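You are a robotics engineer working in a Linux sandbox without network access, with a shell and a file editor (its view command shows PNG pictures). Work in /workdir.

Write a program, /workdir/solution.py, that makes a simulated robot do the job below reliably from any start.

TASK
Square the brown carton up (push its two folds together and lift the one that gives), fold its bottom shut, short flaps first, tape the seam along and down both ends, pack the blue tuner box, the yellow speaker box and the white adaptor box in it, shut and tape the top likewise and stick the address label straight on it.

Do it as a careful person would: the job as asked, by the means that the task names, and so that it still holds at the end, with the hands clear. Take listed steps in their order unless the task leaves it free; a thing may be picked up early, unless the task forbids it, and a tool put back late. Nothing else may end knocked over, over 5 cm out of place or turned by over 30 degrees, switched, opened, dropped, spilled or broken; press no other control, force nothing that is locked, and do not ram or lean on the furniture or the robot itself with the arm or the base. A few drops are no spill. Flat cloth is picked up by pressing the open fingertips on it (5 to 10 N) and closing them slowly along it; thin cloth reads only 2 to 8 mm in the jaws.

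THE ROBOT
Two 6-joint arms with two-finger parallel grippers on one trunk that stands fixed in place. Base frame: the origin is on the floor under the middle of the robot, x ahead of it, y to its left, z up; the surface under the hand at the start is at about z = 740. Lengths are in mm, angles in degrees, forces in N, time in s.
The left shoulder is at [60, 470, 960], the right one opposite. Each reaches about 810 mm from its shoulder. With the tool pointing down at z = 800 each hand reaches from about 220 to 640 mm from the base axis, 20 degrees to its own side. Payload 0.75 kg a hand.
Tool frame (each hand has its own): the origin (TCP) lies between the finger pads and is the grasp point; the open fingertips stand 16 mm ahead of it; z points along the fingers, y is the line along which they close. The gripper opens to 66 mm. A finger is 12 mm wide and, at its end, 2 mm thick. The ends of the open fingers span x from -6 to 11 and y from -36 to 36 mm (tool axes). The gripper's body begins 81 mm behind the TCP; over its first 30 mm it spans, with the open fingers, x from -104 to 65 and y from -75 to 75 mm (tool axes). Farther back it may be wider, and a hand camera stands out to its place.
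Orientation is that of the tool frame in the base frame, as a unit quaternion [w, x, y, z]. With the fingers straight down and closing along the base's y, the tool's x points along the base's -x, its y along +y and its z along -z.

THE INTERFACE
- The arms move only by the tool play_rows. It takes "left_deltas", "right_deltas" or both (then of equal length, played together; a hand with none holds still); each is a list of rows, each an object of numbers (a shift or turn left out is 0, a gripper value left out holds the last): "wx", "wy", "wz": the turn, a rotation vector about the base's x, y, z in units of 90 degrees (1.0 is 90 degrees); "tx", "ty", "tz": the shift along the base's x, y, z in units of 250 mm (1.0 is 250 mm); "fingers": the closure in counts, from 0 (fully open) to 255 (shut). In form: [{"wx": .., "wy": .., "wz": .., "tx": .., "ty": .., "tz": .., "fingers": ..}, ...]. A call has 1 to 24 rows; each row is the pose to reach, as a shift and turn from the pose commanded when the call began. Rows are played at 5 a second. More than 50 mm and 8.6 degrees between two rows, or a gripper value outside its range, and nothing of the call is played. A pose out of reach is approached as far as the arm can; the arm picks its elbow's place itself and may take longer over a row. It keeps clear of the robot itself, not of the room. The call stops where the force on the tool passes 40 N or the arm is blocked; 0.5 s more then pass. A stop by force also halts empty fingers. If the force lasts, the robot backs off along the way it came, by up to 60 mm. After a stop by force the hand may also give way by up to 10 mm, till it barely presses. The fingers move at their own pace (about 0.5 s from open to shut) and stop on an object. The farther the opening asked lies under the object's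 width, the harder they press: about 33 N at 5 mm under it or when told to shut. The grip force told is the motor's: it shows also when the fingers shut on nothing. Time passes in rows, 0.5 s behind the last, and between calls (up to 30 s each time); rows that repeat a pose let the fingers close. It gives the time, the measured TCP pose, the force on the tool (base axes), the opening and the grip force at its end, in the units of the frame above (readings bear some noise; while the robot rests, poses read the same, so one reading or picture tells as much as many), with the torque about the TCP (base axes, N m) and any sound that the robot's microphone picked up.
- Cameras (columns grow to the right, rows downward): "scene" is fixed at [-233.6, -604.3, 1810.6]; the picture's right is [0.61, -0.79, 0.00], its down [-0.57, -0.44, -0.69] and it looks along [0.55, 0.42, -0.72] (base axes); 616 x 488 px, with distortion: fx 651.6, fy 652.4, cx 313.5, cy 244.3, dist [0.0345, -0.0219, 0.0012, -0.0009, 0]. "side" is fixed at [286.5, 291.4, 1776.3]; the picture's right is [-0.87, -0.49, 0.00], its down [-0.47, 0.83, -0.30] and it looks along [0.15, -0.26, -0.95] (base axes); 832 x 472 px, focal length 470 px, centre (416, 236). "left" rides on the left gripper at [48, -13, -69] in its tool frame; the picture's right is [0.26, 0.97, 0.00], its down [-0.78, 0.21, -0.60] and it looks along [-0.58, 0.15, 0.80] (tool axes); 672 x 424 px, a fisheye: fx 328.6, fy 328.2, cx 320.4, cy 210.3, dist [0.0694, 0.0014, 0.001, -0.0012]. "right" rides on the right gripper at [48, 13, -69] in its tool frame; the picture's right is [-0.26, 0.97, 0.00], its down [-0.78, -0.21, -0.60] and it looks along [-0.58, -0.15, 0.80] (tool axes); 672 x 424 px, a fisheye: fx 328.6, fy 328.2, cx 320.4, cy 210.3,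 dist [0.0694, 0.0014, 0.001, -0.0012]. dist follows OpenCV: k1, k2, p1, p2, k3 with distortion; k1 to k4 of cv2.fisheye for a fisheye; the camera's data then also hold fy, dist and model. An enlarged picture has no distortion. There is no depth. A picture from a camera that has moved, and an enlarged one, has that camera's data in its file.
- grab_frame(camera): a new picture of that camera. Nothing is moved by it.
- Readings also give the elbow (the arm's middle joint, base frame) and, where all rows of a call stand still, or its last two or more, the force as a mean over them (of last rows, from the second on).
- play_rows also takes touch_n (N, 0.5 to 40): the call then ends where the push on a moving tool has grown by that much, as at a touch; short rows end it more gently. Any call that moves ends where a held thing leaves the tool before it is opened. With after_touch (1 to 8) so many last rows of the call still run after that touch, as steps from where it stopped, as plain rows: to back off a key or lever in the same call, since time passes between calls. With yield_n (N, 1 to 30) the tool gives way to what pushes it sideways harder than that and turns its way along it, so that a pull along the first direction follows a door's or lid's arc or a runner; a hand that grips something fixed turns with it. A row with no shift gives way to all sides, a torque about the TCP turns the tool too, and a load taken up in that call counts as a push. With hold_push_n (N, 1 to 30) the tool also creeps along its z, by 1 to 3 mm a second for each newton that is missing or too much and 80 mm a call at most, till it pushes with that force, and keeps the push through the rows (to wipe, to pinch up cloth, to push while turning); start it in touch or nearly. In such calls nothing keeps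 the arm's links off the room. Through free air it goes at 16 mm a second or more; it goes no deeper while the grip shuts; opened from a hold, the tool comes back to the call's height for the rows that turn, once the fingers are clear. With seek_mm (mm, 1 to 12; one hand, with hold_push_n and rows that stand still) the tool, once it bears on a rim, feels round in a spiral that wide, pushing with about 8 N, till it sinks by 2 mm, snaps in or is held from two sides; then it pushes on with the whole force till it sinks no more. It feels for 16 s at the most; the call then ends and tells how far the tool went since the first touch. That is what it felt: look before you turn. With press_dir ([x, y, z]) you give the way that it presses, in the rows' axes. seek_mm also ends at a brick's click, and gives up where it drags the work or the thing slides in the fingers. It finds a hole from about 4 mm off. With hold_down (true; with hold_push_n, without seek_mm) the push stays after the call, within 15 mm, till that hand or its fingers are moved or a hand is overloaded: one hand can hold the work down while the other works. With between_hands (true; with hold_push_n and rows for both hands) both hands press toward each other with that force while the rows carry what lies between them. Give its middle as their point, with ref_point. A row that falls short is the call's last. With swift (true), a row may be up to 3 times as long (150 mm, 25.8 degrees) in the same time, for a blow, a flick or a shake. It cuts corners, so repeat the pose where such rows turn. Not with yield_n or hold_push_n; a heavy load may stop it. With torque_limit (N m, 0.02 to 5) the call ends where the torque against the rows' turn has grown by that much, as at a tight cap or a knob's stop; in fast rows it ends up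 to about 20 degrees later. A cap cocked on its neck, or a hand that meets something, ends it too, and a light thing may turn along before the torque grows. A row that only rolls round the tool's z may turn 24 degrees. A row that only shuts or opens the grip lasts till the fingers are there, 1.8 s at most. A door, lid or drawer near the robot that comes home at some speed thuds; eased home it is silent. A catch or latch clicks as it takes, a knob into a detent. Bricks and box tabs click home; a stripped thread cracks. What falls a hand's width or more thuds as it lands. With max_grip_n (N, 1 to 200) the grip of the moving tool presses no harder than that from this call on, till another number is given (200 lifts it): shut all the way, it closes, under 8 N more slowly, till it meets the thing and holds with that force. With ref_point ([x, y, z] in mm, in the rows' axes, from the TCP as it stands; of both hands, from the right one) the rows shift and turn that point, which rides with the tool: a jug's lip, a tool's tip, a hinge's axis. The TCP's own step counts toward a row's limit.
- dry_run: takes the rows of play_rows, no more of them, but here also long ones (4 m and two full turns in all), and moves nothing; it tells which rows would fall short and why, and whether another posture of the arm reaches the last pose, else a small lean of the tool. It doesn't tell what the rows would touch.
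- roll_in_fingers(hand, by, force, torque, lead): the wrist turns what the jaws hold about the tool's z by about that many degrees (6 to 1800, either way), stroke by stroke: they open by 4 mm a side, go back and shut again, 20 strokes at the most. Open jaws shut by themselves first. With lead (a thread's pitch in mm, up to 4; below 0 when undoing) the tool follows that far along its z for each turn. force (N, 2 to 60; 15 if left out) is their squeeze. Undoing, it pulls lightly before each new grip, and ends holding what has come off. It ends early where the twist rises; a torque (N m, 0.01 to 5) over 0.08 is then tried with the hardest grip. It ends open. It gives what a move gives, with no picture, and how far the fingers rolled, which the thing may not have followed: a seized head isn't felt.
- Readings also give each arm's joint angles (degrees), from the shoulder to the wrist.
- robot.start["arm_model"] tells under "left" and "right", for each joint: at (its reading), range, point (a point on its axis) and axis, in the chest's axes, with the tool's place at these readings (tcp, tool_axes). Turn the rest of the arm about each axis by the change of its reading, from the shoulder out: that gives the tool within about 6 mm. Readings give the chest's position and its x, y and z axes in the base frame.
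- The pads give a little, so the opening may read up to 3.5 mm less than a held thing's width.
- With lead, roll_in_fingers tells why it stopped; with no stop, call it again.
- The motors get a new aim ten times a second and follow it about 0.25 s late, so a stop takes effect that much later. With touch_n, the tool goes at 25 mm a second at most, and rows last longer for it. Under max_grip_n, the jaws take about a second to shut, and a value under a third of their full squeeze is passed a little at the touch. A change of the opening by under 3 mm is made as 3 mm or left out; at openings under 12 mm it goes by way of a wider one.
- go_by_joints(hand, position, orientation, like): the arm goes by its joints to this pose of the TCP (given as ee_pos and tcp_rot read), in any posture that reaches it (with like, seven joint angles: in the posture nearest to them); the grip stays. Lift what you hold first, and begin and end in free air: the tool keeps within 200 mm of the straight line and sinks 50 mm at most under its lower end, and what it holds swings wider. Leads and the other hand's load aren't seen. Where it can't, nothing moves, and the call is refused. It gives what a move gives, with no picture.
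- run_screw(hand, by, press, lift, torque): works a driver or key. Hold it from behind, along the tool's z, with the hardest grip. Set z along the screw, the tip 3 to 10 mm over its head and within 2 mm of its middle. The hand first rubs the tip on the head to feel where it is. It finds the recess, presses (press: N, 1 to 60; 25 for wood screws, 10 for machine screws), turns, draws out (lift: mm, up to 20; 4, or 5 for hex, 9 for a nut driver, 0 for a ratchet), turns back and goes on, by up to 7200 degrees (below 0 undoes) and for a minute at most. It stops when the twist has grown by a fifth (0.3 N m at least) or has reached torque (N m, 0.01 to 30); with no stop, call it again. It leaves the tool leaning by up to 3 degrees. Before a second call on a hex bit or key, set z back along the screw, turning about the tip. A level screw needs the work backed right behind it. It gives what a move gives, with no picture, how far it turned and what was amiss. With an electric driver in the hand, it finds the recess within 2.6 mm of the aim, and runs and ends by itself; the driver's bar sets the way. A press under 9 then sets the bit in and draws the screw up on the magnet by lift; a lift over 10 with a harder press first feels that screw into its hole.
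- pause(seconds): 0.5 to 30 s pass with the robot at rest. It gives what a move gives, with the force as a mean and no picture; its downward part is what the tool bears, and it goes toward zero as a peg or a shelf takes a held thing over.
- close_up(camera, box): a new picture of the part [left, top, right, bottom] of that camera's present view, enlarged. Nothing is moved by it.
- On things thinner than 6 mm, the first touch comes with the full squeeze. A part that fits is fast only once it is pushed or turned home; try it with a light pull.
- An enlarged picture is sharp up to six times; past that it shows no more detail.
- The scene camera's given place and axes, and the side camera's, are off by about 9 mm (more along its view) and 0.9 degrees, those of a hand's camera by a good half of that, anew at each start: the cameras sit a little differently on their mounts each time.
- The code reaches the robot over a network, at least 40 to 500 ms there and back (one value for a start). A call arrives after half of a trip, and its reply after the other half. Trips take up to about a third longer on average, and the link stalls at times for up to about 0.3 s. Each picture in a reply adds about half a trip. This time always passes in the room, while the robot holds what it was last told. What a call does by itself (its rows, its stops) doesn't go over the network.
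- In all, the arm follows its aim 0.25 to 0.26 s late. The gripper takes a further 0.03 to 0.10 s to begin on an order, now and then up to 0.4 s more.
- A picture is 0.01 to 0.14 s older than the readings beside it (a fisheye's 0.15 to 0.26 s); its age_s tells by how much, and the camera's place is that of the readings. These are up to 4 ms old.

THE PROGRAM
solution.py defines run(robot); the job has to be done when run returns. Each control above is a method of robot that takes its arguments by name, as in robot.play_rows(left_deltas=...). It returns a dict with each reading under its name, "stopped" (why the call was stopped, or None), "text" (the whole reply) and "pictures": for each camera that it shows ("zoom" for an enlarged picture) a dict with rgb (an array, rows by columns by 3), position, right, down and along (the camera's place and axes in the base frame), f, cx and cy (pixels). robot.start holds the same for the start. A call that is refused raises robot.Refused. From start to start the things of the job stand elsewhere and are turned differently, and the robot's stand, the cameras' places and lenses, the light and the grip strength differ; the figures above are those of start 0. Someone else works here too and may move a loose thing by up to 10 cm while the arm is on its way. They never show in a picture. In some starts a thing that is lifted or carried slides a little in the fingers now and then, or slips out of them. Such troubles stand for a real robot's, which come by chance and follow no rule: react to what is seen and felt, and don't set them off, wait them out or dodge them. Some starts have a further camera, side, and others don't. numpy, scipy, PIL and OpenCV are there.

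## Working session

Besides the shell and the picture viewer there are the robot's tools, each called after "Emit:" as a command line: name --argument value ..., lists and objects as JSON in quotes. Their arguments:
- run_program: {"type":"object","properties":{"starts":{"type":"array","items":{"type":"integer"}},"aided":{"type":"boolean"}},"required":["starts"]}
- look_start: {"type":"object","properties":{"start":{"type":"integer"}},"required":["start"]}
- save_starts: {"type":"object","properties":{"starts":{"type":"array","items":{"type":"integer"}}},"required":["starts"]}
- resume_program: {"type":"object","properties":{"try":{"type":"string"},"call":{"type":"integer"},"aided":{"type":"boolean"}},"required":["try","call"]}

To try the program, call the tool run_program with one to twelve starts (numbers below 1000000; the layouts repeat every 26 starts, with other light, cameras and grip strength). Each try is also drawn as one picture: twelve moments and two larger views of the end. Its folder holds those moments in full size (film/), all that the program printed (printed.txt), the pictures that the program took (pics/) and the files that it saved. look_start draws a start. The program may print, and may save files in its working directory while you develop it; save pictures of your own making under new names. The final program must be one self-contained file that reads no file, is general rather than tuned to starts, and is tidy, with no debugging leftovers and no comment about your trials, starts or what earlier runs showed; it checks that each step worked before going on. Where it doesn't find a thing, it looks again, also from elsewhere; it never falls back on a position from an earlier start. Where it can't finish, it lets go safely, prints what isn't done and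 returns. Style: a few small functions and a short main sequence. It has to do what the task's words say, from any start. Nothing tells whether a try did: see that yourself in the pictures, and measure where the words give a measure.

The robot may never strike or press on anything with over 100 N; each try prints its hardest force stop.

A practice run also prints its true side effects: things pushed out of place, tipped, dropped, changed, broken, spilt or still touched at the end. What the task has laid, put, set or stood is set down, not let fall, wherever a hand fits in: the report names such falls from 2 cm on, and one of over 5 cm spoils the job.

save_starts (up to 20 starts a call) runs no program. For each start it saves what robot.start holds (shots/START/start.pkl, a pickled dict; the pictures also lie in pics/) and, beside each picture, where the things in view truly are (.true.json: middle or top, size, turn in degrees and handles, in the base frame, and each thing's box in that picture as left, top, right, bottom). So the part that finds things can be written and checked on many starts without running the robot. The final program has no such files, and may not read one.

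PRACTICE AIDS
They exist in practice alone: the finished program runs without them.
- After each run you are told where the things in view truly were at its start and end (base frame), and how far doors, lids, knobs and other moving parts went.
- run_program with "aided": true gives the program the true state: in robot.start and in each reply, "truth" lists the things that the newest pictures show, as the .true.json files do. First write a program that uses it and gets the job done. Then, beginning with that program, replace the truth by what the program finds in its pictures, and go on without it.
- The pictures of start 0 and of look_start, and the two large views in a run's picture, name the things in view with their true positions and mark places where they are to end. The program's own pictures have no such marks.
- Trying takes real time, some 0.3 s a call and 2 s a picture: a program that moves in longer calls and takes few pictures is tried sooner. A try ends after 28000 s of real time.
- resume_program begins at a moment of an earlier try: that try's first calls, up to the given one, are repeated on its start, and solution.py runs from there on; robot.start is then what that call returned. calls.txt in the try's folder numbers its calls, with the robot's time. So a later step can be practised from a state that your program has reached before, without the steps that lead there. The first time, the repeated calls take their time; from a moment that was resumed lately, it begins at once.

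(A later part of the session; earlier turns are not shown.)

```bash
cd /workdir && cat p/c_see.py p/d_things.py
```

```text
from b_arm import *


# ---------------------------------------------------------------- seeing

EDGES = np.array([(i, i | bit) for i in range(8) for bit in (1, 2, 4) if not i & bit])

# A colour is a range of tones (log red/green, log green/blue, log brightness) from lit to shaded, and a tolerance.
BROWN = (0.20, 0.31, 5.0), (0.33, 0.55, 4.0), (0.09, 0.14, 1.2)
BLUE = (-0.31, -0.34, 4.9), (-0.48, -0.47, 4.2), (0.13, 0.12, 0.9)
YELLOW = (0.16, 0.8, 5.1), (0.2, 1.1, 4.4), (0.1, 0.25, 1.0)
WHITE = (0.01, 0.03, 5.6), (0.02, 0.06, 4.9), (0.09, 0.09, 0.35)
PAPER = (0.01, 0.01, 5.7), (0.01, 0.01, 5.3), (0.09, 0.07, 0.35)
RED = (0.6, 0.0, 4.9), (1.05, 0.12, 4.3), (0.3, 0.15, 1.0)
TAPE = (0.38, 0.68, 4.9), (0.43, 0.82, 4.2), (0.1, 0.18, 1.0)
GREEN = (-0.30, 0.12, 4.8), (-0.38, 0.15, 4.2), (0.12, 0.1, 1.0)


def sample(image, pixels):
    flat = pixels.astype(np.float32).reshape(-1, 2)
    padded = np.pad(flat, ((0, 1000 - len(flat) % 1000), (0, 0))).reshape(-1, 1000, 2)
    values = cv2.remap(image, padded, None, cv2.INTER_LINEAR)
    return values.reshape(-1, *image.shape[2:])[:len(flat)].reshape(pixels.shape[:-1] + image.shape[2:])


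class View:
    """A hand camera's picture, with the joint readings that it was taken at."""

    def __init__(self, picture, arm, other):
        self.arm, self.lens = arm, {key: picture[key] for key in ('f', 'fy', 'cx', 'cy', 'dist')}
        self.reading = arm.ik(camera_pose(picture) @ inv(arm.given_mount), arm.reading)
        if self.reading is None:
            self.reading = arm.reading
        self.rgb = cv2.GaussianBlur(picture['rgb'].astype(np.float32), (0, 0), 0.7)
        self.others = other.balls(other.reading + other.offset)
        self.settle()

    def settle(self):
        """Works out where the camera truly was, and masks what the robot hides."""
        self.frame = self.arm.fk(self.reading + self.arm.offset) @ self.arm.mount
        self.clear = np.pad(np.ones(np.subtract(self.rgb.shape[:2], 4), np.float32), 2) * self.arm.past_fingers
        for centre, radius in zip(self.local(self.others[:, :3]), self.others[:, 3]):
            if centre[2] > 0:
                cv2.circle(self.clear, self.project(centre).astype(int).tolist(), int(1.3 * radius * self.lens['f'] / norm(centre)), 0, -1)

    def local(self, points):
        return put(inv(self.frame), points)

    def project(self, points):
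        """Pixels of points in the camera's own frame."""
        k, lens = self.lens['dist'], self.lens
        radius = np.hypot(points[..., 0], points[..., 1]) + 1e-9
        angle = np.arctan2(radius, points[..., 2])
        square = np.minimum(angle, 1.5) ** 2
        scale = angle * (1 + square * (k[0] + square * (k[1] + square * (k[2] + square * k[3])))) / radius
        return points[..., :2] * scale[..., None] * [lens['f'], lens['fy']] + [lens['cx'], lens['cy']]

    def shows(self, points):
        """For each point, whether it lies in the picture and the robot doesn't hide it."""
        return sample(self.clear, self.project(self.local(points))) > 0.99

    def tones(self):
        log = np.log(self.rgb + 8)
        return np.stack([log[..., 0] - log[..., 1], log[..., 1] - log[..., 2], log.mean(2)], 2) - self.arm.cast

    def like(self, *colours):
        """For each pixel, from 0 to 1, how well it matches one of these colours."""
        tones, best = self.tones(), 0
        for lit, shaded, tolerance in colours:
            off, span = (tones - lit) / tolerance, np.subtract(shaded, lit) / tolerance
            off -= np.clip(off @ span / (span @ span), 0, 1)[..., None] * span
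            best = np.maximum(best, np.exp(-(off ** 2).sum(2)))
        return best.astype(np.float32)


def on_edges(solid, spots):
    corners = solid.reshape(-1, 3)
    first, second, share = spots
    return corners[first] + (corners[second] - corners[first]) * share[:, None]


def outline(view, solid, spacing):
    """Spots on the outline of a solid in the camera's frame, with their pixels and outward normals."""
    corners = solid.reshape(-1, 3)
    ends = (EDGES + 8 * np.arange(len(solid))[:, None, None]).reshape(-1, 2)
    counts = np.round(norm(corners[ends[:, 0]] - corners[ends[:, 1]], axis=1) / spacing).astype(int)
    spots = (*np.repeat(ends, counts, 0).T, np.concatenate([(np.arange(n) + 0.5) / max(n, 1) for n in counts]))
    points = on_edges(solid, spots)
    aside = np.cross(points, corners[spots[1]] - corners[spots[0]])
    aside *= norm(points, axis=1, keepdims=True) / (norm(aside, axis=1, keepdims=True) + 1e-9) / view.lens['f']
    hit = np.array([np.isfinite(first_hit(points + pixels * aside, solid)) for pixels in (-2, -0.3, 0.3, 2)])
    keep = (hit[0] == hit[1]) & (hit[2] == hit[3]) & (hit[1] != hit[2])
    points, aside = points[keep], (aside * np.where(hit[1], 1, -1)[:, None])[keep]
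    pixels = view.project(points)
    normals = view.project(points + aside) - pixels
    return tuple(part[keep] for part in spots), pixels, normals / norm(normals, axis=1, keepdims=True)


def find_edges(view, like, solid, reach, spacing):
    """Where the picture has an edge of the right colour within `reach` pixels of the outline."""
    spots, pixels, normals = outline(view, solid, spacing)
    steps = np.arange(-reach - 3, reach + 3.01, 0.5)
    lines = pixels[:, None] + normals[:, None] * steps[:, None]
    alike, clear, rgb = sample(like, lines), sample(view.clear, lines), sample(view.rgb, lines)
    strength = (norm(rgb[:, 8:-4] - rgb[:, 4:-8], axis=2) * np.clip(alike[:, :-12] - alike[:, 12:], 0, 1)
                * clear[:, :-12] * clear[:, 12:])
    best = strength.argmax(1)
    good = np.nonzero((strength.max(1) > 5) & (best > 0) & (best < strength.shape[1] - 1))[0]
    before, peak, after = (strength[good, best[good] + i] for i in (-1, 0, 1))
    offsets = steps[6 + best[good]] + 0.25 * (before - after) / (before - 2 * peak + after - 1e-9)
    visible = (sample(view.clear, pixels) > 0.99).sum()
    return tuple(part[good] for part in spots), pixels[good] + normals[good] * offsets[:, None], normals[good], visible


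def misses(view, solid, edges):
    spots, pixels, normals, _ = edges
    return ((view.project(on_edges(solid, spots)) - pixels) * normals).sum(1)


def adjust(views, model, edges, x, sigma, scale):
    """Least squares on the edges found, with little weight on those that miss by more than `scale` pixels."""
    def cost(x):
        off = np.concatenate([misses(*each) for each in zip(views, model(x), edges)]) / scale
        return np.r_[0.5 * np.sign(off) * np.sqrt(np.log1p(off ** 2)), x / sigma]
    return least_squares(cost, x, x_scale=sigma, max_nfev=12).x


def fit(views, likes, model, sigma, reaches, x=None, spacing=8.0):
    """Varies x by about sigma till the solids of model(x), one for each view, lie on the edges seen.
    Gives x and the share of the visible outline that was found."""
    sigma = np.array(sigma, float)
    x = np.zeros(len(sigma)) if x is None else x
    for reach in reaches:
        edges = [find_edges(*each, reach, spacing) for each in zip(views, likes, model(x))]
        x = adjust(views, model, edges, x, sigma, max(0.7, reach / 5))
    found = sum((np.abs(misses(*each)) < 2).sum() for each in zip(views, model(x), edges))
    return x, found / max(sum(each[3] for each in edges), 25)


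def contrast(view, like, solid, shifts, cell):
    """For each shift of the solid, how much of its outline parts this colour from another, and how much is in view."""
    spots, _, normals = outline(view, solid, max(cell, 1.5) * 1.5)
    points = on_edges(solid, spots)
    pixels = view.project(points + shifts[:, None])
    across = normals * (1 + 0.7 * cell * view.lens['f'] / norm(points, axis=1, keepdims=True))
    clear = sample(view.clear, pixels - across) * sample(view.clear, pixels + across)
    return np.array([((sample(like, pixels - across) - sample(like, pixels + across)) * clear).sum(1), clear.sum(1), clear.sum(1) * 0 + len(points)])


def search(views, likes, solid, frame, span, turns, cell):
    """The level shift and turn of a frame at which the solid stands out best."""
    steps = np.arange(-int(span / cell), int(span / cell) + 1) * cell
    shifts = np.array([(x, y, 0) for x in steps for y in steps])
    best = -np.inf, frame
    for turn in turns:
        turned = about(frame[:3, 3], rz(turn)) @ frame
        parted, clear, whole = sum(contrast(view, like, view.local(put(turned, solid)), shifts @ view.frame[:3, :3], cell)
                                   for view, like in zip(views, likes))
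        score = parted / (clear + 0.2 * whole + 1)
        if score.max() > best[0]:
            best = score.max(), pose(shifts[score.argmax()]) @ turned
    return best[1]
from c_see import *


# ---------------------------------------------------------------- the things of the job

TABLE, BOARD = 740.0, 748.0
LENGTH, WIDTH, HALF, FLAP, CARD = 240.0, 170.0, 50.7, 86.5, 4.0
FRONT, LEFT, BACK, RIGHT = range(4)
TOP = HALF + CARD / 2
LYING = ry(-90)


def panel(side, wall=90.0, angle=0.0):
    """The frame of an upper flap: on the middle of its crease, x out along the flap, z off its inner face.
    The carton's frame lies in its middle, with y along the seam and z up; `wall` is the angle at its left fold."""
    slant = np.array([sin(wall), -cos(wall), 0])
    way, middle = [(Y, -slant * WIDTH), (slant, Y * LENGTH), (-Y, slant * WIDTH), (-slant, -Y * LENGTH)][side]
    inward = np.cross(way, Z)
    crease = middle / 2 - inward * CARD / 2 + Z * (HALF - CARD * (side % 2))
    return pose(crease, np.column_stack([Z, -way, inward])) @ ry(-angle)


def carton_shape(angles):
    """Walls and flaps, from the wall angle, the four upper flaps' angles and the lower flaps' common one."""
    wall, lower, blocks = angles[0], angles[5], []
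    for side, upper in enumerate(angles[1:5]):
        width, half = (LENGTH, WIDTH)[side % 2], HALF - CARD * (side % 2)
        flap = block([FLAP / 2, 0, 0], [FLAP, width - 6, CARD])
        blocks += [put(panel(side, wall), block([-half, 0, 0], [2 * half, width, CARD])),
                   put(panel(side, wall, upper), flap), put(panel(side, wall, lower), flap) * [1, 1, -1]]
    return np.array(blocks)


def disc(centre, radius, height, parts=8):
    side = 2 * radius * np.tan(np.pi / 2 / parts)
    return [put(pose(centre) @ rz(180 * i / parts), block(NONE, [1.99 * radius, side, height])) for i in range(parts)]


class Thing:
    """Something of known shape and colour, and where it is thought to be."""

    def __init__(self, name, colours, shape, frame, angles=(), balls=((0, 0, 0, 10),)):
        self.name, self.colours, self.shape, self.frame = name, colours, shape, frame
        self.angles, self.balls = np.array(angles, float), np.array(balls, float)

    def blocks(self, angles=None):
        return self.shape(self.angles if angles is None else angles) if callable(self.shape) else np.array(self.shape)

    def solid(self):
        return put(self.frame, self.blocks())

    def place(self):
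        return self.frame[:3, 3]


def locate(thing, views, span, turns, cell, give=()):
    """Looks for a thing within `span` and these turns of where it is thought to be, its angles within `give`.
    Gives its frame, its angles and the share of its outline that was found."""
    likes = [view.like(*thing.colours) for view in views]
    start = search(views, likes, thing.blocks(), thing.frame, span, turns, cell)
    start = search(views, likes, thing.blocks(), start, 15, range(-6, 7, 3), 5)
    foot = thing.solid()[..., 2].min()

    def state(x):
        frame, blocks = moved(start, np.r_[x[:2], 0, 0, 0, x[2]]), thing.blocks(thing.angles + x[3:])
        return up(frame, foot - put(frame, blocks)[..., 2].min()), blocks

    def model(x):
        solid = put(*state(x))
        return [view.local(solid) for view in views]
    sigma = np.r_[10, 10, 5, np.maximum(give, 1e-3)]
    x, found = fit(views, likes, model, sigma, (20, 14, 9, 5, 3) if len(give) else (9, 5, 3), spacing=8 if len(give) else 4)
    return state(x)[0], thing.angles + x[3:], found


# ---------------------------------------------------------------- calibration

SURVEY = np.array([[19, -32, 123, 27, 80, -6], [94, -26, 145, -70, 57, -26], [74, -7, 128, -27, 32, 87],
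                   [45, 7, 95, 16, 66, 8], [1, 42, 77, 73, 98, 67], [-1, 3, 143, 85, 66, -20]], float)
FINGER = np.array([[x, y, z] for xs, ys, z in (((-13.3, 14.6), (36.9, 49.2), -15), ((-2.4, 8), (34, 35.9), 16.9))
                   for x in xs for y in ys])


def find_mount(arm, views):
    """Where the camera truly sits, from the fingers: they are what stays dark in all its pictures."""
    view = copy.copy(views[0])
    view.rgb = np.max([each.rgb for each in views], 0)
    light = view.rgb.mean(2)
    bright, dark = np.median(light[:100]), np.percentile(light[150:], 15)
    like = np.clip(3 * ((bright + dark) / 2 - light) / (bright - dark) + 0.5, 0, 1).astype(np.float32)
    view.clear = np.ones_like(like)
    fingers = put(inv(arm.mount), [FINGER, FINGER * [1, -1, 1]])
    shifts = np.array(list(itertools.product(np.arange(-16.0, 17, 2), repeat=3)))
    rough = shifts[contrast(view, like, fingers, shifts, 1.2)[0].argmax()]
    x, _ = fit([view], [like], lambda x: [put(twist(x), fingers)], [4, 4, 7, 0.35, 0.35, 0.35], (10, 6, 3, 3), np.r_[rough, NONE], 1.5)
    arm.mount = arm.mount @ inv(twist(x))
    arm.past_fingers = cv2.erode((like < 0.5).astype(np.float32), np.ones((7, 7)))


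def find_cast(arm, views, carton):
    """How this camera tints the carton's brown."""
    spots = put(carton.frame, [(7, y, z) for y in range(-150, 151, 10) for z in range(-100, 101, 10)])
    tones = [sample(view.tones(), pixels)[sample(view.clear, pixels) > 0.99]
             for view in views for pixels in [view.project(view.local(spots))]]
    arm.cast = arm.cast + np.median(np.concatenate(tones), 0) - BROWN[0]


def own_edges(view, like, carton):
    """The flat carton's edges in one view, however far off its camera's place still is."""
    frame = search([view], [like], carton.blocks(), carton.frame, 70, range(-8, 9, 4), 10)
    solid = view.local(put(frame, carton.blocks()))
    x, _ = fit([view], [like], lambda x: [put(twist(x), solid)], [30, 30, 30, 4, 4, 4], (18, 12, 7, 4))
    return find_edges(view, like, put(twist(x), solid), 3, 8)


def reconcile(arms, pairs, carton, edges=None):
    """Finds the joints' offsets, the cameras' mounts and the things' places that make these pairs of view and thing agree.
    The flat carton may lie a little on a board. Gives the share of the outlines that is then found."""
    things = list(dict.fromkeys(thing for _, thing in pairs))
    views, shapes = [view for view, _ in pairs], {thing: thing.blocks() for thing in things}

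    def state(x):
        return ({arm: (arm.offset + part[:6], about(TIP * Z, twist(part[6:])) @ arm.mount) for arm, part in zip(arms, x[:24].reshape(2, -1))},
                {thing: moved(thing.frame, part) for thing, part in zip(things, x[24:].reshape(-1, 6))})

    def model(x):
        hands, frames = state(x)
        cameras = {view: inv(view.arm.fk(view.reading + hands[view.arm][0]) @ hands[view.arm][1]) for view in set(views)}
        return [put(cameras[view] @ frames[thing], shapes[thing]) for view, thing in pairs]
    sigma = np.concatenate([[1.5, 1.5, 1.5, 3, 3, 3, 0.7, 0.7, 0.7, 0.4, 0.4, 0.4]] * 2 + [
        [30, 30, 1.5, 0.3, 0.3, 5] if thing is carton and not edges else [30, 30, 0.1, 0.01, 0.01, 5] for thing in things])
    x = np.zeros(len(sigma))
    for scale in (40, 8) if edges else ():
        x = adjust(views, model, edges, x, sigma, scale)
    x, found = fit(views, [view.like(*thing.colours) for view, thing in pairs], model, sigma, (6, 3) if edges else (8, 5, 3), x)
    hands, frames = state(x)
    for arm, (offset, arm.mount) in hands.items():
        arm.q, arm.offset = arm.q + offset - arm.offset, offset
    for thing in things:
        thing.frame = frames[thing]
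    for view in set(views):
        view.settle()
    return found


def calibrate(arms, views, carton):
    """Finds the flat carton and, by it, how the arms and cameras truly stand."""
    for arm in arms:
        find_mount(arm, [view for view in views if view.arm is arm])
    for view in views:
        view.settle()
    carton.frame = search(views, [view.like(BROWN) for view in views], carton.blocks(), carton.frame, 225, range(-32, 33, 8), 25)
    for arm in arms:
        find_cast(arm, [view for view in views if view.arm is arm], carton)
    return reconcile(arms, [(view, carton) for view in views], carton, [own_edges(view, view.like(BROWN), carton) for view in views])
```

```bash
cd /workdir && cat p/g_flaps.py p/h_tape.py p/i_pack.py
```

```text
from f_carton import *


# ---------------------------------------------------------------- moving the square carton

def carry(bot, goal, lift):
    """Takes the carton by its upright front flap and sets it down at the goal."""
    start, right = bot.carton.frame, bot.right
    grasp = hand(put(panel(FRONT), [FLAP - 27, 0, 0]), 90, 25, 180)
    way = [up(blend(start, goal, share), lift) @ grasp for share in np.linspace(0, 1, 4)]
    bot.travel(right, up(start @ grasp, 55), start @ grasp, *way, gap=46)
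    bot.move(right.to(start @ grasp), mm=12)
    bot.grip([right], 0)
    held = right.gap > 1
    if held:
        bot.move(right.to(*way), mm=12, deg=4)
        bot.move(right.to(goal @ grasp), mm=4, rest=1)
    bot.grip([right], 46)
    bot.move(right.to(up(right.goal(), 42)), mm=15)
    see_carton(bot, goal if held else start)


def bring(bot, x, y, yaw, lift):
    goal = resting(bot, level(x, y, 0, yaw))
    for _ in range(3):
        far, angle = apart(bot.carton.frame, goal)
        if far < 18 and angle < 6:
            return
        carry(bot, goal, lift)
    check(apart(bot.carton.frame, goal)[0] < 30, 'the carton does not come along')


def bring_to_tape(bot, lift):
    bring(bot, 400, in_lane(bot, -30, 85), 57, lift)


def turn_back(bot):
    """Slides the taped carton, between both hands, till its seam runs across the table again."""
    start, goal = bot.carton.frame, resting(bot, level(410, in_lane(bot, -30, 10), 0))
    left, right = bot.arms

    def ends(frame, off=0.0):
        turned = np.clip(sin(yaw_of(frame)) / 0.73, 0, 1)
        return frame @ hand([0, 129 + off, 0], -90, 28), frame @ hand([0, -128 - off, 0], 90 - 42 * turned, 54 - 9 * turned, -40 * turned)
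    way = [ends(blend(start, goal, share)) for share in (0.25, 0.5, 0.75, 1)]
    for arm, gap, *poses in zip(bot.arms, (OPEN, 0), ends(start, 30), *way):
        bot.travel(arm, up(poses[0], 60), *poses, gap=gap)
    bot.move(*(arm.to(T) for arm, T in zip(bot.arms, ends(start, 20))), mm=20, free=True)
    bot.move(*(arm.to(T, push=-6 * arm.side * start[:3, 1]) for arm, T in zip(bot.arms, ends(start))), mm=6)
    bot.move(*(arm.to(*poses, push=-6 * arm.side * Y) for arm, *poses in zip(bot.arms, *way)), mm=12, deg=4, rest=1)
    bot.move(*(arm.to(T, up(T, 90), push=NONE) for arm, T in zip(bot.arms, ends(goal, 22))), mm=12)
    see_carton(bot, goal)
    check(abs(yaw_of(bot.carton.frame)) < 20, 'the carton is not turned back')


def quarter_turn(bot, spot, lean, roll, x):
    """Pinches the carton's ends at `spot` and rolls it a quarter turn toward the robot: the left hand turns it, the right is its pivot."""
    start, (left, right) = bot.carton.frame, bot.arms
    seam, pivot = start[:3, 1], put(start, [spot[0], 0, spot[1]])

    def rolled(angle, height, there=1):
        turn = about(pivot, twist(np.r_[NONE, -angle * seam]))
        return resting(bot, shift(*there * ([x, bot.lane[1, 3] - 12] - pivot[:2])) @ turn @ start, height)

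    def ends(frame, off=0.0):
        return (frame @ hand([spot[0], 124 + off + 6 * abs(sin(lean)), spot[1]], -90, 90 + lean, roll),
                hand(put(frame, [spot[0], -125 - off, spot[1]]), yaw_of(start) + 90, 78))
    goal = rolled(90, 0)
    way = [ends(frame) for frame in [rolled(0, 14, 0)] + [rolled(angle, 14) for angle in (0, 22, 45, 60, 75, 90)]]
    for arm, gap, *poses in zip(bot.arms, (OPEN, 0), ends(start, 18), *way):
        bot.travel(arm, up(poses[0], 70), *poses, gap=gap, bend=-arm.side)
    bot.move(*(arm.to(T) for arm, T in zip(bot.arms, ends(start, 16))), mm=15, free=True)
    bot.move(*(arm.to(T, push=-14 * arm.side * seam) for arm, T in zip(bot.arms, ends(start))), mm=3, rest=1)
    bot.move(*(arm.to(*poses) for arm, *poses in zip(bot.arms, *way)), mm=6, deg=4)
    bot.move(*(arm.to(T) for arm, T in zip(bot.arms, ends(goal))), mm=4, rest=1)
    bot.move(*(arm.to(T, push=NONE) for arm, T in zip(bot.arms, ends(goal, 15))), mm=5)
    bot.move(*(arm.to(up(T, 70)) for arm, T in zip(bot.arms, ends(goal, 18))), mm=20)
    see_carton(bot, goal, give=(1, 1, 1, 1, 1, 3))


def lay_down(bot):
    quarter_turn(bot, (35, -5), 0, 0, 410)


def set_upright(bot):
    quarter_turn(bot, (30, -26), 12, 180, 375)
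    carton = bot.carton
    carton.frame, carton.angles = carton.frame @ ry(180), np.array([90, 0, 0, 0, 0, 90.0])


# ---------------------------------------------------------------- folding the flaps

def poke(frame, side, angle, radius=65, off=2.0, along=0.0):
    """The shut fingers on the outside of an upper flap that stands at this angle."""
    heading = (40, -90, 230, 90)[side]
    lean = np.interp(angle, (45, 100, 145), (35, 25, 10)) if side % 2 else 40
    return frame @ hand(put(panel(side, 90, angle), [radius, 0, -off]) + along * Y, heading, lean, 180)


def pokes(frame, side, angles, along=0.0):
    return [poke(frame, side, angle, np.interp(angle, (45, 90), (66, 60)), along=along) for angle in angles]


def reach_flap(bot, arm, side, along=0.0):
    frame = bot.carton.frame
    bot.travel(arm, poke(frame, side, 0, 125, 28, along), *pokes(frame, side, (0, 45, 100), along), gap=0)
    bot.move(arm.to(poke(frame, side, 0, 66, 22, along)), free=True)


def fold_pair(bot, sides, furthest):
    """Folds two facing flaps in at once, so that the pushes cancel, and lets them spring back."""
    frame = bot.carton.frame
    for arm, side in zip(bot.arms, sides):
        reach_flap(bot, arm, side)
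    bot.move(*(arm.to(*pokes(frame, side, np.minimum((0, 20, 45, 70, 100, 125), most))) for arm, side, most in zip(bot.arms, sides, furthest)), mm=9)
    bot.move(*(arm.to(*pokes(frame, side, np.minimum((100, 70, 45), most)), poke(frame, side, 25, 120))
               for arm, side, most in zip(bot.arms, sides, furthest)), mm=14)


def crease(bot, arms):
    """Pinches each arm's short flap flat against its wall; after that it stays down by itself."""
    def astride(arm, depth):
        return bot.carton.frame @ hand(put(panel(2 - arm.side), [-depth, 0, 0]) + 6 * X, 0, 12)
    for arm in arms:
        bot.travel(arm, astride(arm, -105), astride(arm, 30), gap=OPEN)
    bot.move(*(arm.to(astride(arm, -45)) for arm in arms), free=True)
    bot.move(*(arm.to(astride(arm, 30)) for arm in arms), mm=10)
    for gap in (27, 10, OPEN):
        bot.grip(arms, gap)
    bot.move(*(arm.to(astride(arm, -105)) for arm in arms), mm=15)


def fold_bottom_short_flaps(bot):
    fold_pair(bot, (LEFT, RIGHT), (125, 125))
    see_carton(bot, upper=(0, 66, 0, 66), give=(1, 3, 8, 3, 8, 0))
    crease(bot, bot.arms)
    see_carton(bot, upper=(0, 100, 0, 100), give=(1, 3, 8, 3, 8, 0))


def fold_top_short_flaps(bot):
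    """The boxes lie under the left flap, so only the right one can be pinched."""
    fold_pair(bot, (LEFT, RIGHT), (98, 125))
    see_carton(bot, upper=(0, 50, 0, 66), give=(1, 3, 8, 3, 8, 0))
    crease(bot, [bot.right])
    see_carton(bot, upper=(0, 50, 0, 95), give=(1, 3, 8, 3, 8, 0))


def holding(frame, height, along=72):
    """The open left fingers, one on each long flap."""
    return frame @ hand([0, along, TOP + height], -90, 43)


def hold_shut(bot):
    frame, left = bot.carton.frame, bot.left
    bot.travel(left, holding(frame, 100), holding(frame, 0), gap=OPEN)
    bot.move(left.to(holding(frame, 0)), mm=8)
    bot.move(left.to(left.q, push=-12 * Z), rest=2)
    check(left.at()[2, 3] - left.goal()[2, 3] < 18, 'the long flaps do not go down')
    bot.carton.angles[1:5] = 88


def fold_bottom_long_flaps(bot):
    bring_to_tape(bot, 12)
    fold_pair(bot, (BACK, FRONT), (100, 100))
    see_carton(bot, upper=(48, 95, 48, 95), give=(1, 10, 1, 10, 1, 0))
    check(bot.carton.angles[[1, 3]].min() > 30, 'the long flaps are not folded')


def fold_top_long_flaps(bot):
    """The left hand keeps its short flap down till the right one has folded the front flap over it."""
    bring_to_tape(bot, 4)
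    frame, (left, right) = bot.carton.frame, bot.arms

    def press(angle, radius):
        return frame @ hand(put(panel(LEFT, 90, angle), [radius, 0, -2]) + 30 * X, 180, 10, 180)
    bot.travel(left, up(press(30, 65), 70), press(30, 65), press(99, 58), gap=0)
    reach_flap(bot, right, FRONT, -40)
    bot.move(left.to(press(30, 65)), mm=20, free=True)
    bot.move(left.to(press(55, 62), press(80, 60), press(99, 58)), mm=8)
    bot.move(left.to(left.q, push=-10 * Z), rest=2)
    bot.move(right.to(*pokes(frame, FRONT, (0, 20, 45, 70, 90), -40)), mm=8)
    bot.move(right.to(right.q, push=-10 * Z), rest=2)
    bot.move(left.to(press(88, 58), up(press(88, 58), 90), push=NONE), mm=15)
    bot.carton.angles[1:5] = 88, 90, 0, 90
    reach_flap(bot, left, BACK, 30)
    bot.move(left.to(*pokes(frame, BACK, (0, 20, 45, 70, 100), 30)), mm=8)
    bot.move(left.to(*pokes(frame, BACK, (70, 45), 30), poke(frame, BACK, 25, 120, along=30)), mm=12)
    bot.carton.angles[1 + BACK] = 48
    hold_shut(bot)
    bot.move(right.to(poke(frame, FRONT, 70, along=-40), poke(frame, FRONT, 45, 110, along=-40), push=NONE), mm=12)
from g_flaps import *


# ---------------------------------------------------------------- taping

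ROLLER = shift(139, -52, 0)
HEAD_DOWN = pose(NONE, np.column_stack([-Z, -Y, -X]))
GUN_MASS = 0.37


def take_gun(bot):
    """Takes the gun from above by its handle, near the roll. It then hangs head down, and tipping the hand back levels it in the fingers."""
    right, gun = bot.right, bot.gun
    bot.find(gun, [right], offsets=CLOSE, enough=0.35)
    for skew in (0, -5, 5, -9, 9):
        grasp = hand([-50, -17, -21], skew, 0, 180)
        if right.posture([up(gun.frame @ grasp, height) for height in (300, 0)]) is not None:
            break
    pick = gun.frame @ grasp
    bot.travel(right, up(pick, 90), pick, gap=52)
    bot.move(right.to(up(pick, 45)), mm=20, free=True)
    bot.move(right.to(pick), mm=10, rest=1)
    bot.grip([right], 0, max_grip_n=200)
    check(20 < right.gap < 36, 'the gun is not in the fingers')
    right.take(gun, inv(hand([-50, -17, -21], 0, 0, 180)), GUN_MASS)
    bot.move(right.to(up(pick, 30)), mm=8)
    bot.move(right.to(up(pick, 300)), mm=14)
    bot.move(right.to(poised(75)), deg=5, free=True)
    bot.bend_over(right, deg=4)
    bot.move(right.to(poised(-55)), deg=4)
    bot.move(right.to(poised(-20)), deg=4, free=True)
    see_gun_in_hand(bot)


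def see_gun_in_hand(bot):
    bot.look(bot.right)


def rolling(bot, along, height, slope, wrung=0.0):
    """The hand's pose that puts the roller here over the seam, the handle at this slope, and wrings it against the grip."""
    frame = bot.carton.frame
    T = frame @ shift(0, along, TOP + height) @ rx(slope - 90) @ HEAD_DOWN @ inv(bot.right.grasp @ ROLLER)
    return moved(T, np.r_[NONE, wrung * frame[:3, 0]])


def roll(bot, *stations, push=None, **options):
    force = None if push is None else push[0] * bot.carton.frame[:3, 1] + push[1] * Z
    bot.move(bot.right.to(*(rolling(bot, *station) for station in stations), push=force), **options)


def tape_first_end(bot):
    """Up the end wall and over its edge."""
    bot.travel(bot.right, *(rolling(bot, *s) for s in ((-175, 80, 90), (-155, -40, 94), (0, 16, 90), (137, 4, 40), (135, -44, 40, -14))), bend=-1, deg=4)
    see_gun_in_hand(bot)
    bot.right.tip = (bot.right.grasp @ ROLLER)[:3, 3]
    roll(bot, (-165, -26, 94), (-150, -38, 94), mm=10, deg=4, free=True)
    roll(bot, (-138, -38, 94, 3), push=(4, 0), mm=6)
    roll(bot, (-138, -38, 94, 15), push=(5.5, 0), deg=3, rest=1)
    roll(bot, (-138, 2, 94, 20), push=(6, 2), mm=6)
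    roll(bot, (-138, 2, 92, 2), push=(1.5, 2), deg=4)
    roll(bot, (-135, 15, 90), (-126, 25, 90), push=(2, 2), mm=4)
    roll(bot, (-119, 21, 90), (-114, 16, 90), push=(2, -3), mm=4)
    roll(bot, (-95, 16, 90), push=(2, -9), mm=5)


def pinning(frame, height):
    """The shut left fingers on the back flap, out of the gun's way."""
    return frame @ hand([64, 20, TOP + height], 204, 55)


def tape_top(bot):
    """Along the seam; halfway the tape holds the flaps, and the left hand moves aside to hold the carton."""
    frame, left = bot.carton.frame, bot.left
    roll(bot, (-10, 16, 90), mm=10)
    bot.move(left.to(holding(frame, 15), holding(frame, 45, 110), push=NONE), mm=12)
    bot.travel(left, pinning(frame, 40), pinning(frame, 0), gap=0)
    bot.move(left.to(pinning(frame, 0), push=-14 * Z), mm=8)
    roll(bot, (90, 16, 90), (115, 16, 86), mm=8)


def tape_last_end(bot):
    """Over the edge, down the end wall, and the blade tipped into the tape."""
    roll(bot, (126, 17, 82), (139, 13, 76), push=(2, 0), mm=4)
    roll(bot, (140, 9, 55), (137, 4, 40), push=(0, 0), mm=6, deg=4)
    roll(bot, (135, 6, 38, -11), push=(-5.5, 0), deg=2)
    roll(bot, (135, -24, 38, -17), push=(-6, 0), mm=6)
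    roll(bot, (134, -26, 48, -14), (136, -28, 58, -12), mm=6, deg=2)
    roll(bot, (140, -30, 52), push=(0, 0), deg=3)
    roll(bot, (162, -30, 50), mm=8)


def lay_gun(bot):
    """Back on its place: head first, and then the handle down in an arc about the head."""
    right, gun = bot.right, bot.gun
    right.tip = TIP * Z
    bot.move(right.to(up(right.goal(), 85)), mm=12)
    bot.move(right.to(moved(right.goal(), np.r_[0, 0, 100, -30 * bot.carton.frame[:3, 1]])), mm=20, deg=4)
    bot.move(right.to(poised(-20)), mm=25, free=True)
    bot.travel(right, poised(75), deg=5)
    see_gun_in_hand(bot)
    for skew in (0, -5, 5, -9, 9):
        arc = [gun.frame @ hand(put(about([153, -17, -29], ry(angle)), [-50, -17, -4]) - TIP * Z, skew, 0, 180) for angle in (48, 40, 30, 20, 10, 0)]
        if right.posture([up(arc[0], 120), *arc]) is not None:
            break
    bot.travel(right, up(arc[0], 120), *arc, mm=25)
    bot.move(right.to(up(arc[0], 30)), mm=15, free=True)
    bot.move(right.to(*arc), mm=8)
    bot.grip([right], 52)
    right.take(None)
    bot.move(right.to(up(arc[-1], 100)), mm=20)


def tape(bot):
    if not bot.left.push.any():
        hold_shut(bot)
    take_gun(bot)
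    bot.heard = []
    tape_first_end(bot)
    tape_top(bot)
    tape_last_end(bot)
    bot.move(bot.left.to(pinning(bot.carton.frame, 40), push=NONE), mm=10)
    bot.travel(bot.left, PARK, gap=OPEN)
    lay_gun(bot)
    see_carton(bot, upper=88)
from h_tape import *


# ---------------------------------------------------------------- packing

FLOOR = -HALF + 1.5 * CARD
BERTHS = (55, 3, 12), (61, 43, 13), (-8, -2, 0)


def pack_box(bot, box, berth):
    """Lays a box crosswise in the carton. A berth is its place along the seam, its height over the floor and its tilt."""
    left, frame, (along, height, tilt) = bot.left, bot.carton.frame, berth
    bot.find(box, [left], offsets=CLOSE, enough=0.45)
    length, width, thickness = np.ptp(box.blocks()[0], axis=0)
    grasp = hand([28, 0, thickness / 2 - 18], 0, 25)
    over = frame @ shift(0, 25, FLOOR + 195) @ grasp
    mouth = frame @ shift(0, along - tilt / 2, FLOOR + 125) @ rx(tilt) @ grasp
    rest = frame @ shift(0, along, FLOOR + height + (thickness + width * sin(tilt)) / 2) @ rx(tilt) @ grasp
    picks = sorted((box.frame @ rz(turn) @ grasp for turn in (0, 180)), key=lambda T: apart(T, over)[1])
    pick = left.easiest([up(T @ rx(skew), 65), T @ rx(skew)] for skew in (0, 6, -6, 12, -12, 18, -18, 24, -24) for T in picks)[1]
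    bot.travel(left, up(pick, 65), pick, gap=OPEN)
    bot.move(left.to(up(pick, 35)), free=True)
    bot.move(left.to(pick), mm=8)
    bot.grip([left], 0, max_grip_n=15)
    bot.grip([left], 0)
    check(abs(left.gap - width) < 6, 'the %s is not in the fingers' % box.name)
    left.take(box, inv(grasp), 0.15)
    bot.move(left.to(up(pick, 65)), mm=10)
    bot.travel(left, over, mouth, rest, mm=25)
    bot.move(left.to(mouth), mm=12, free=True)
    bot.move(left.to(rest), mm=8)
    bot.grip([left], width + 8)
    left.take(None)
    del bot.things[box.name]
    bot.move(left.to(mouth, over), mm=14)


def pack(bot):
    see_carton(bot)
    bring(bot, 395, max(-15, in_lane(bot, -10, 60)), 0, 8)
    for box, berth in zip(bot.boxes, BERTHS):
        pack_box(bot, box, berth)
    see_carton(bot)


# ---------------------------------------------------------------- labelling

def by_edge(frame, x, z, pitch):
    """The right fingers, one above the other, at the label's near end."""
    return frame @ shift(x, 0, z) @ ry(pitch) @ hand(NONE, -30, 90, 90)


def stick_label(bot):
    left, right, label = bot.left, bot.right, bot.label
    spot = bot.carton.frame @ level(-45, 0, TOP, 90)

    def dab(x, z):
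        return spot @ hand([x, 0, z], 180, 43)
    bot.find(label, [right], offsets=CLOSE)
    bot.travel(right, by_edge(label.frame, -90, 40, 38), by_edge(label.frame, -80, 0, 38), by_edge(label.frame, -41, 0, 38), gap=27)
    bot.move(right.to(by_edge(label.frame, -70, 0, 38)), mm=12, free=True)
    bot.move(right.to(by_edge(label.frame, -41, 0, 38)), mm=6)
    bot.grip([right], 0)
    bot.move(right.to(by_edge(label.frame, -46, 20, 38), by_edge(label.frame, -51, 55, 38), by_edge(label.frame, -90, 110, 30)), mm=8)
    bot.travel(left, dab(110, 110), dab(40, 0), dab(-40, 0), gap=40)
    bot.travel(right, by_edge(spot, -15, 130, 25), by_edge(spot, -33, 10, 40))
    bot.move(right.to(by_edge(spot, -15, 70, 25)), mm=15, free=True)
    bot.move(right.to(by_edge(spot, -23, 45, 27), by_edge(spot, -30, 25, 32), by_edge(spot, -33, 10, 40)), mm=5)
    bot.move(left.to(dab(35, 25)), free=True)
    bot.move(left.to(dab(35, 0), push=-8 * Z), mm=5, rest=1)
    bot.grip([right], 12)
    bot.move(right.to(by_edge(spot, -62, 12, 40), by_edge(spot, -90, 25, 40)), mm=5)
    bot.move(right.to(by_edge(spot, -130, 110, 40)), free=True)
    for last, x in ((35, 0), (0, -38)):
        bot.move(left.to(dab(last, 14), dab(x, 14), push=NONE), mm=10)
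        bot.move(left.to(dab(x, 0), push=-8 * Z), mm=5, rest=1)
    bot.move(left.to(dab(-38, 30), dab(20, 100), push=NONE), mm=12)
    see_carton(bot)


# ---------------------------------------------------------------- the job

STEPS = (survey, pop, stand_up, shear, fold_bottom_short_flaps, fold_bottom_long_flaps, tape, turn_back, lay_down, set_upright,
         pack, fold_top_short_flaps, fold_top_long_flaps, tape, stick_label)


def run(robot):
    bot = Bot(robot)
    for step in STEPS:
        step(bot)
```

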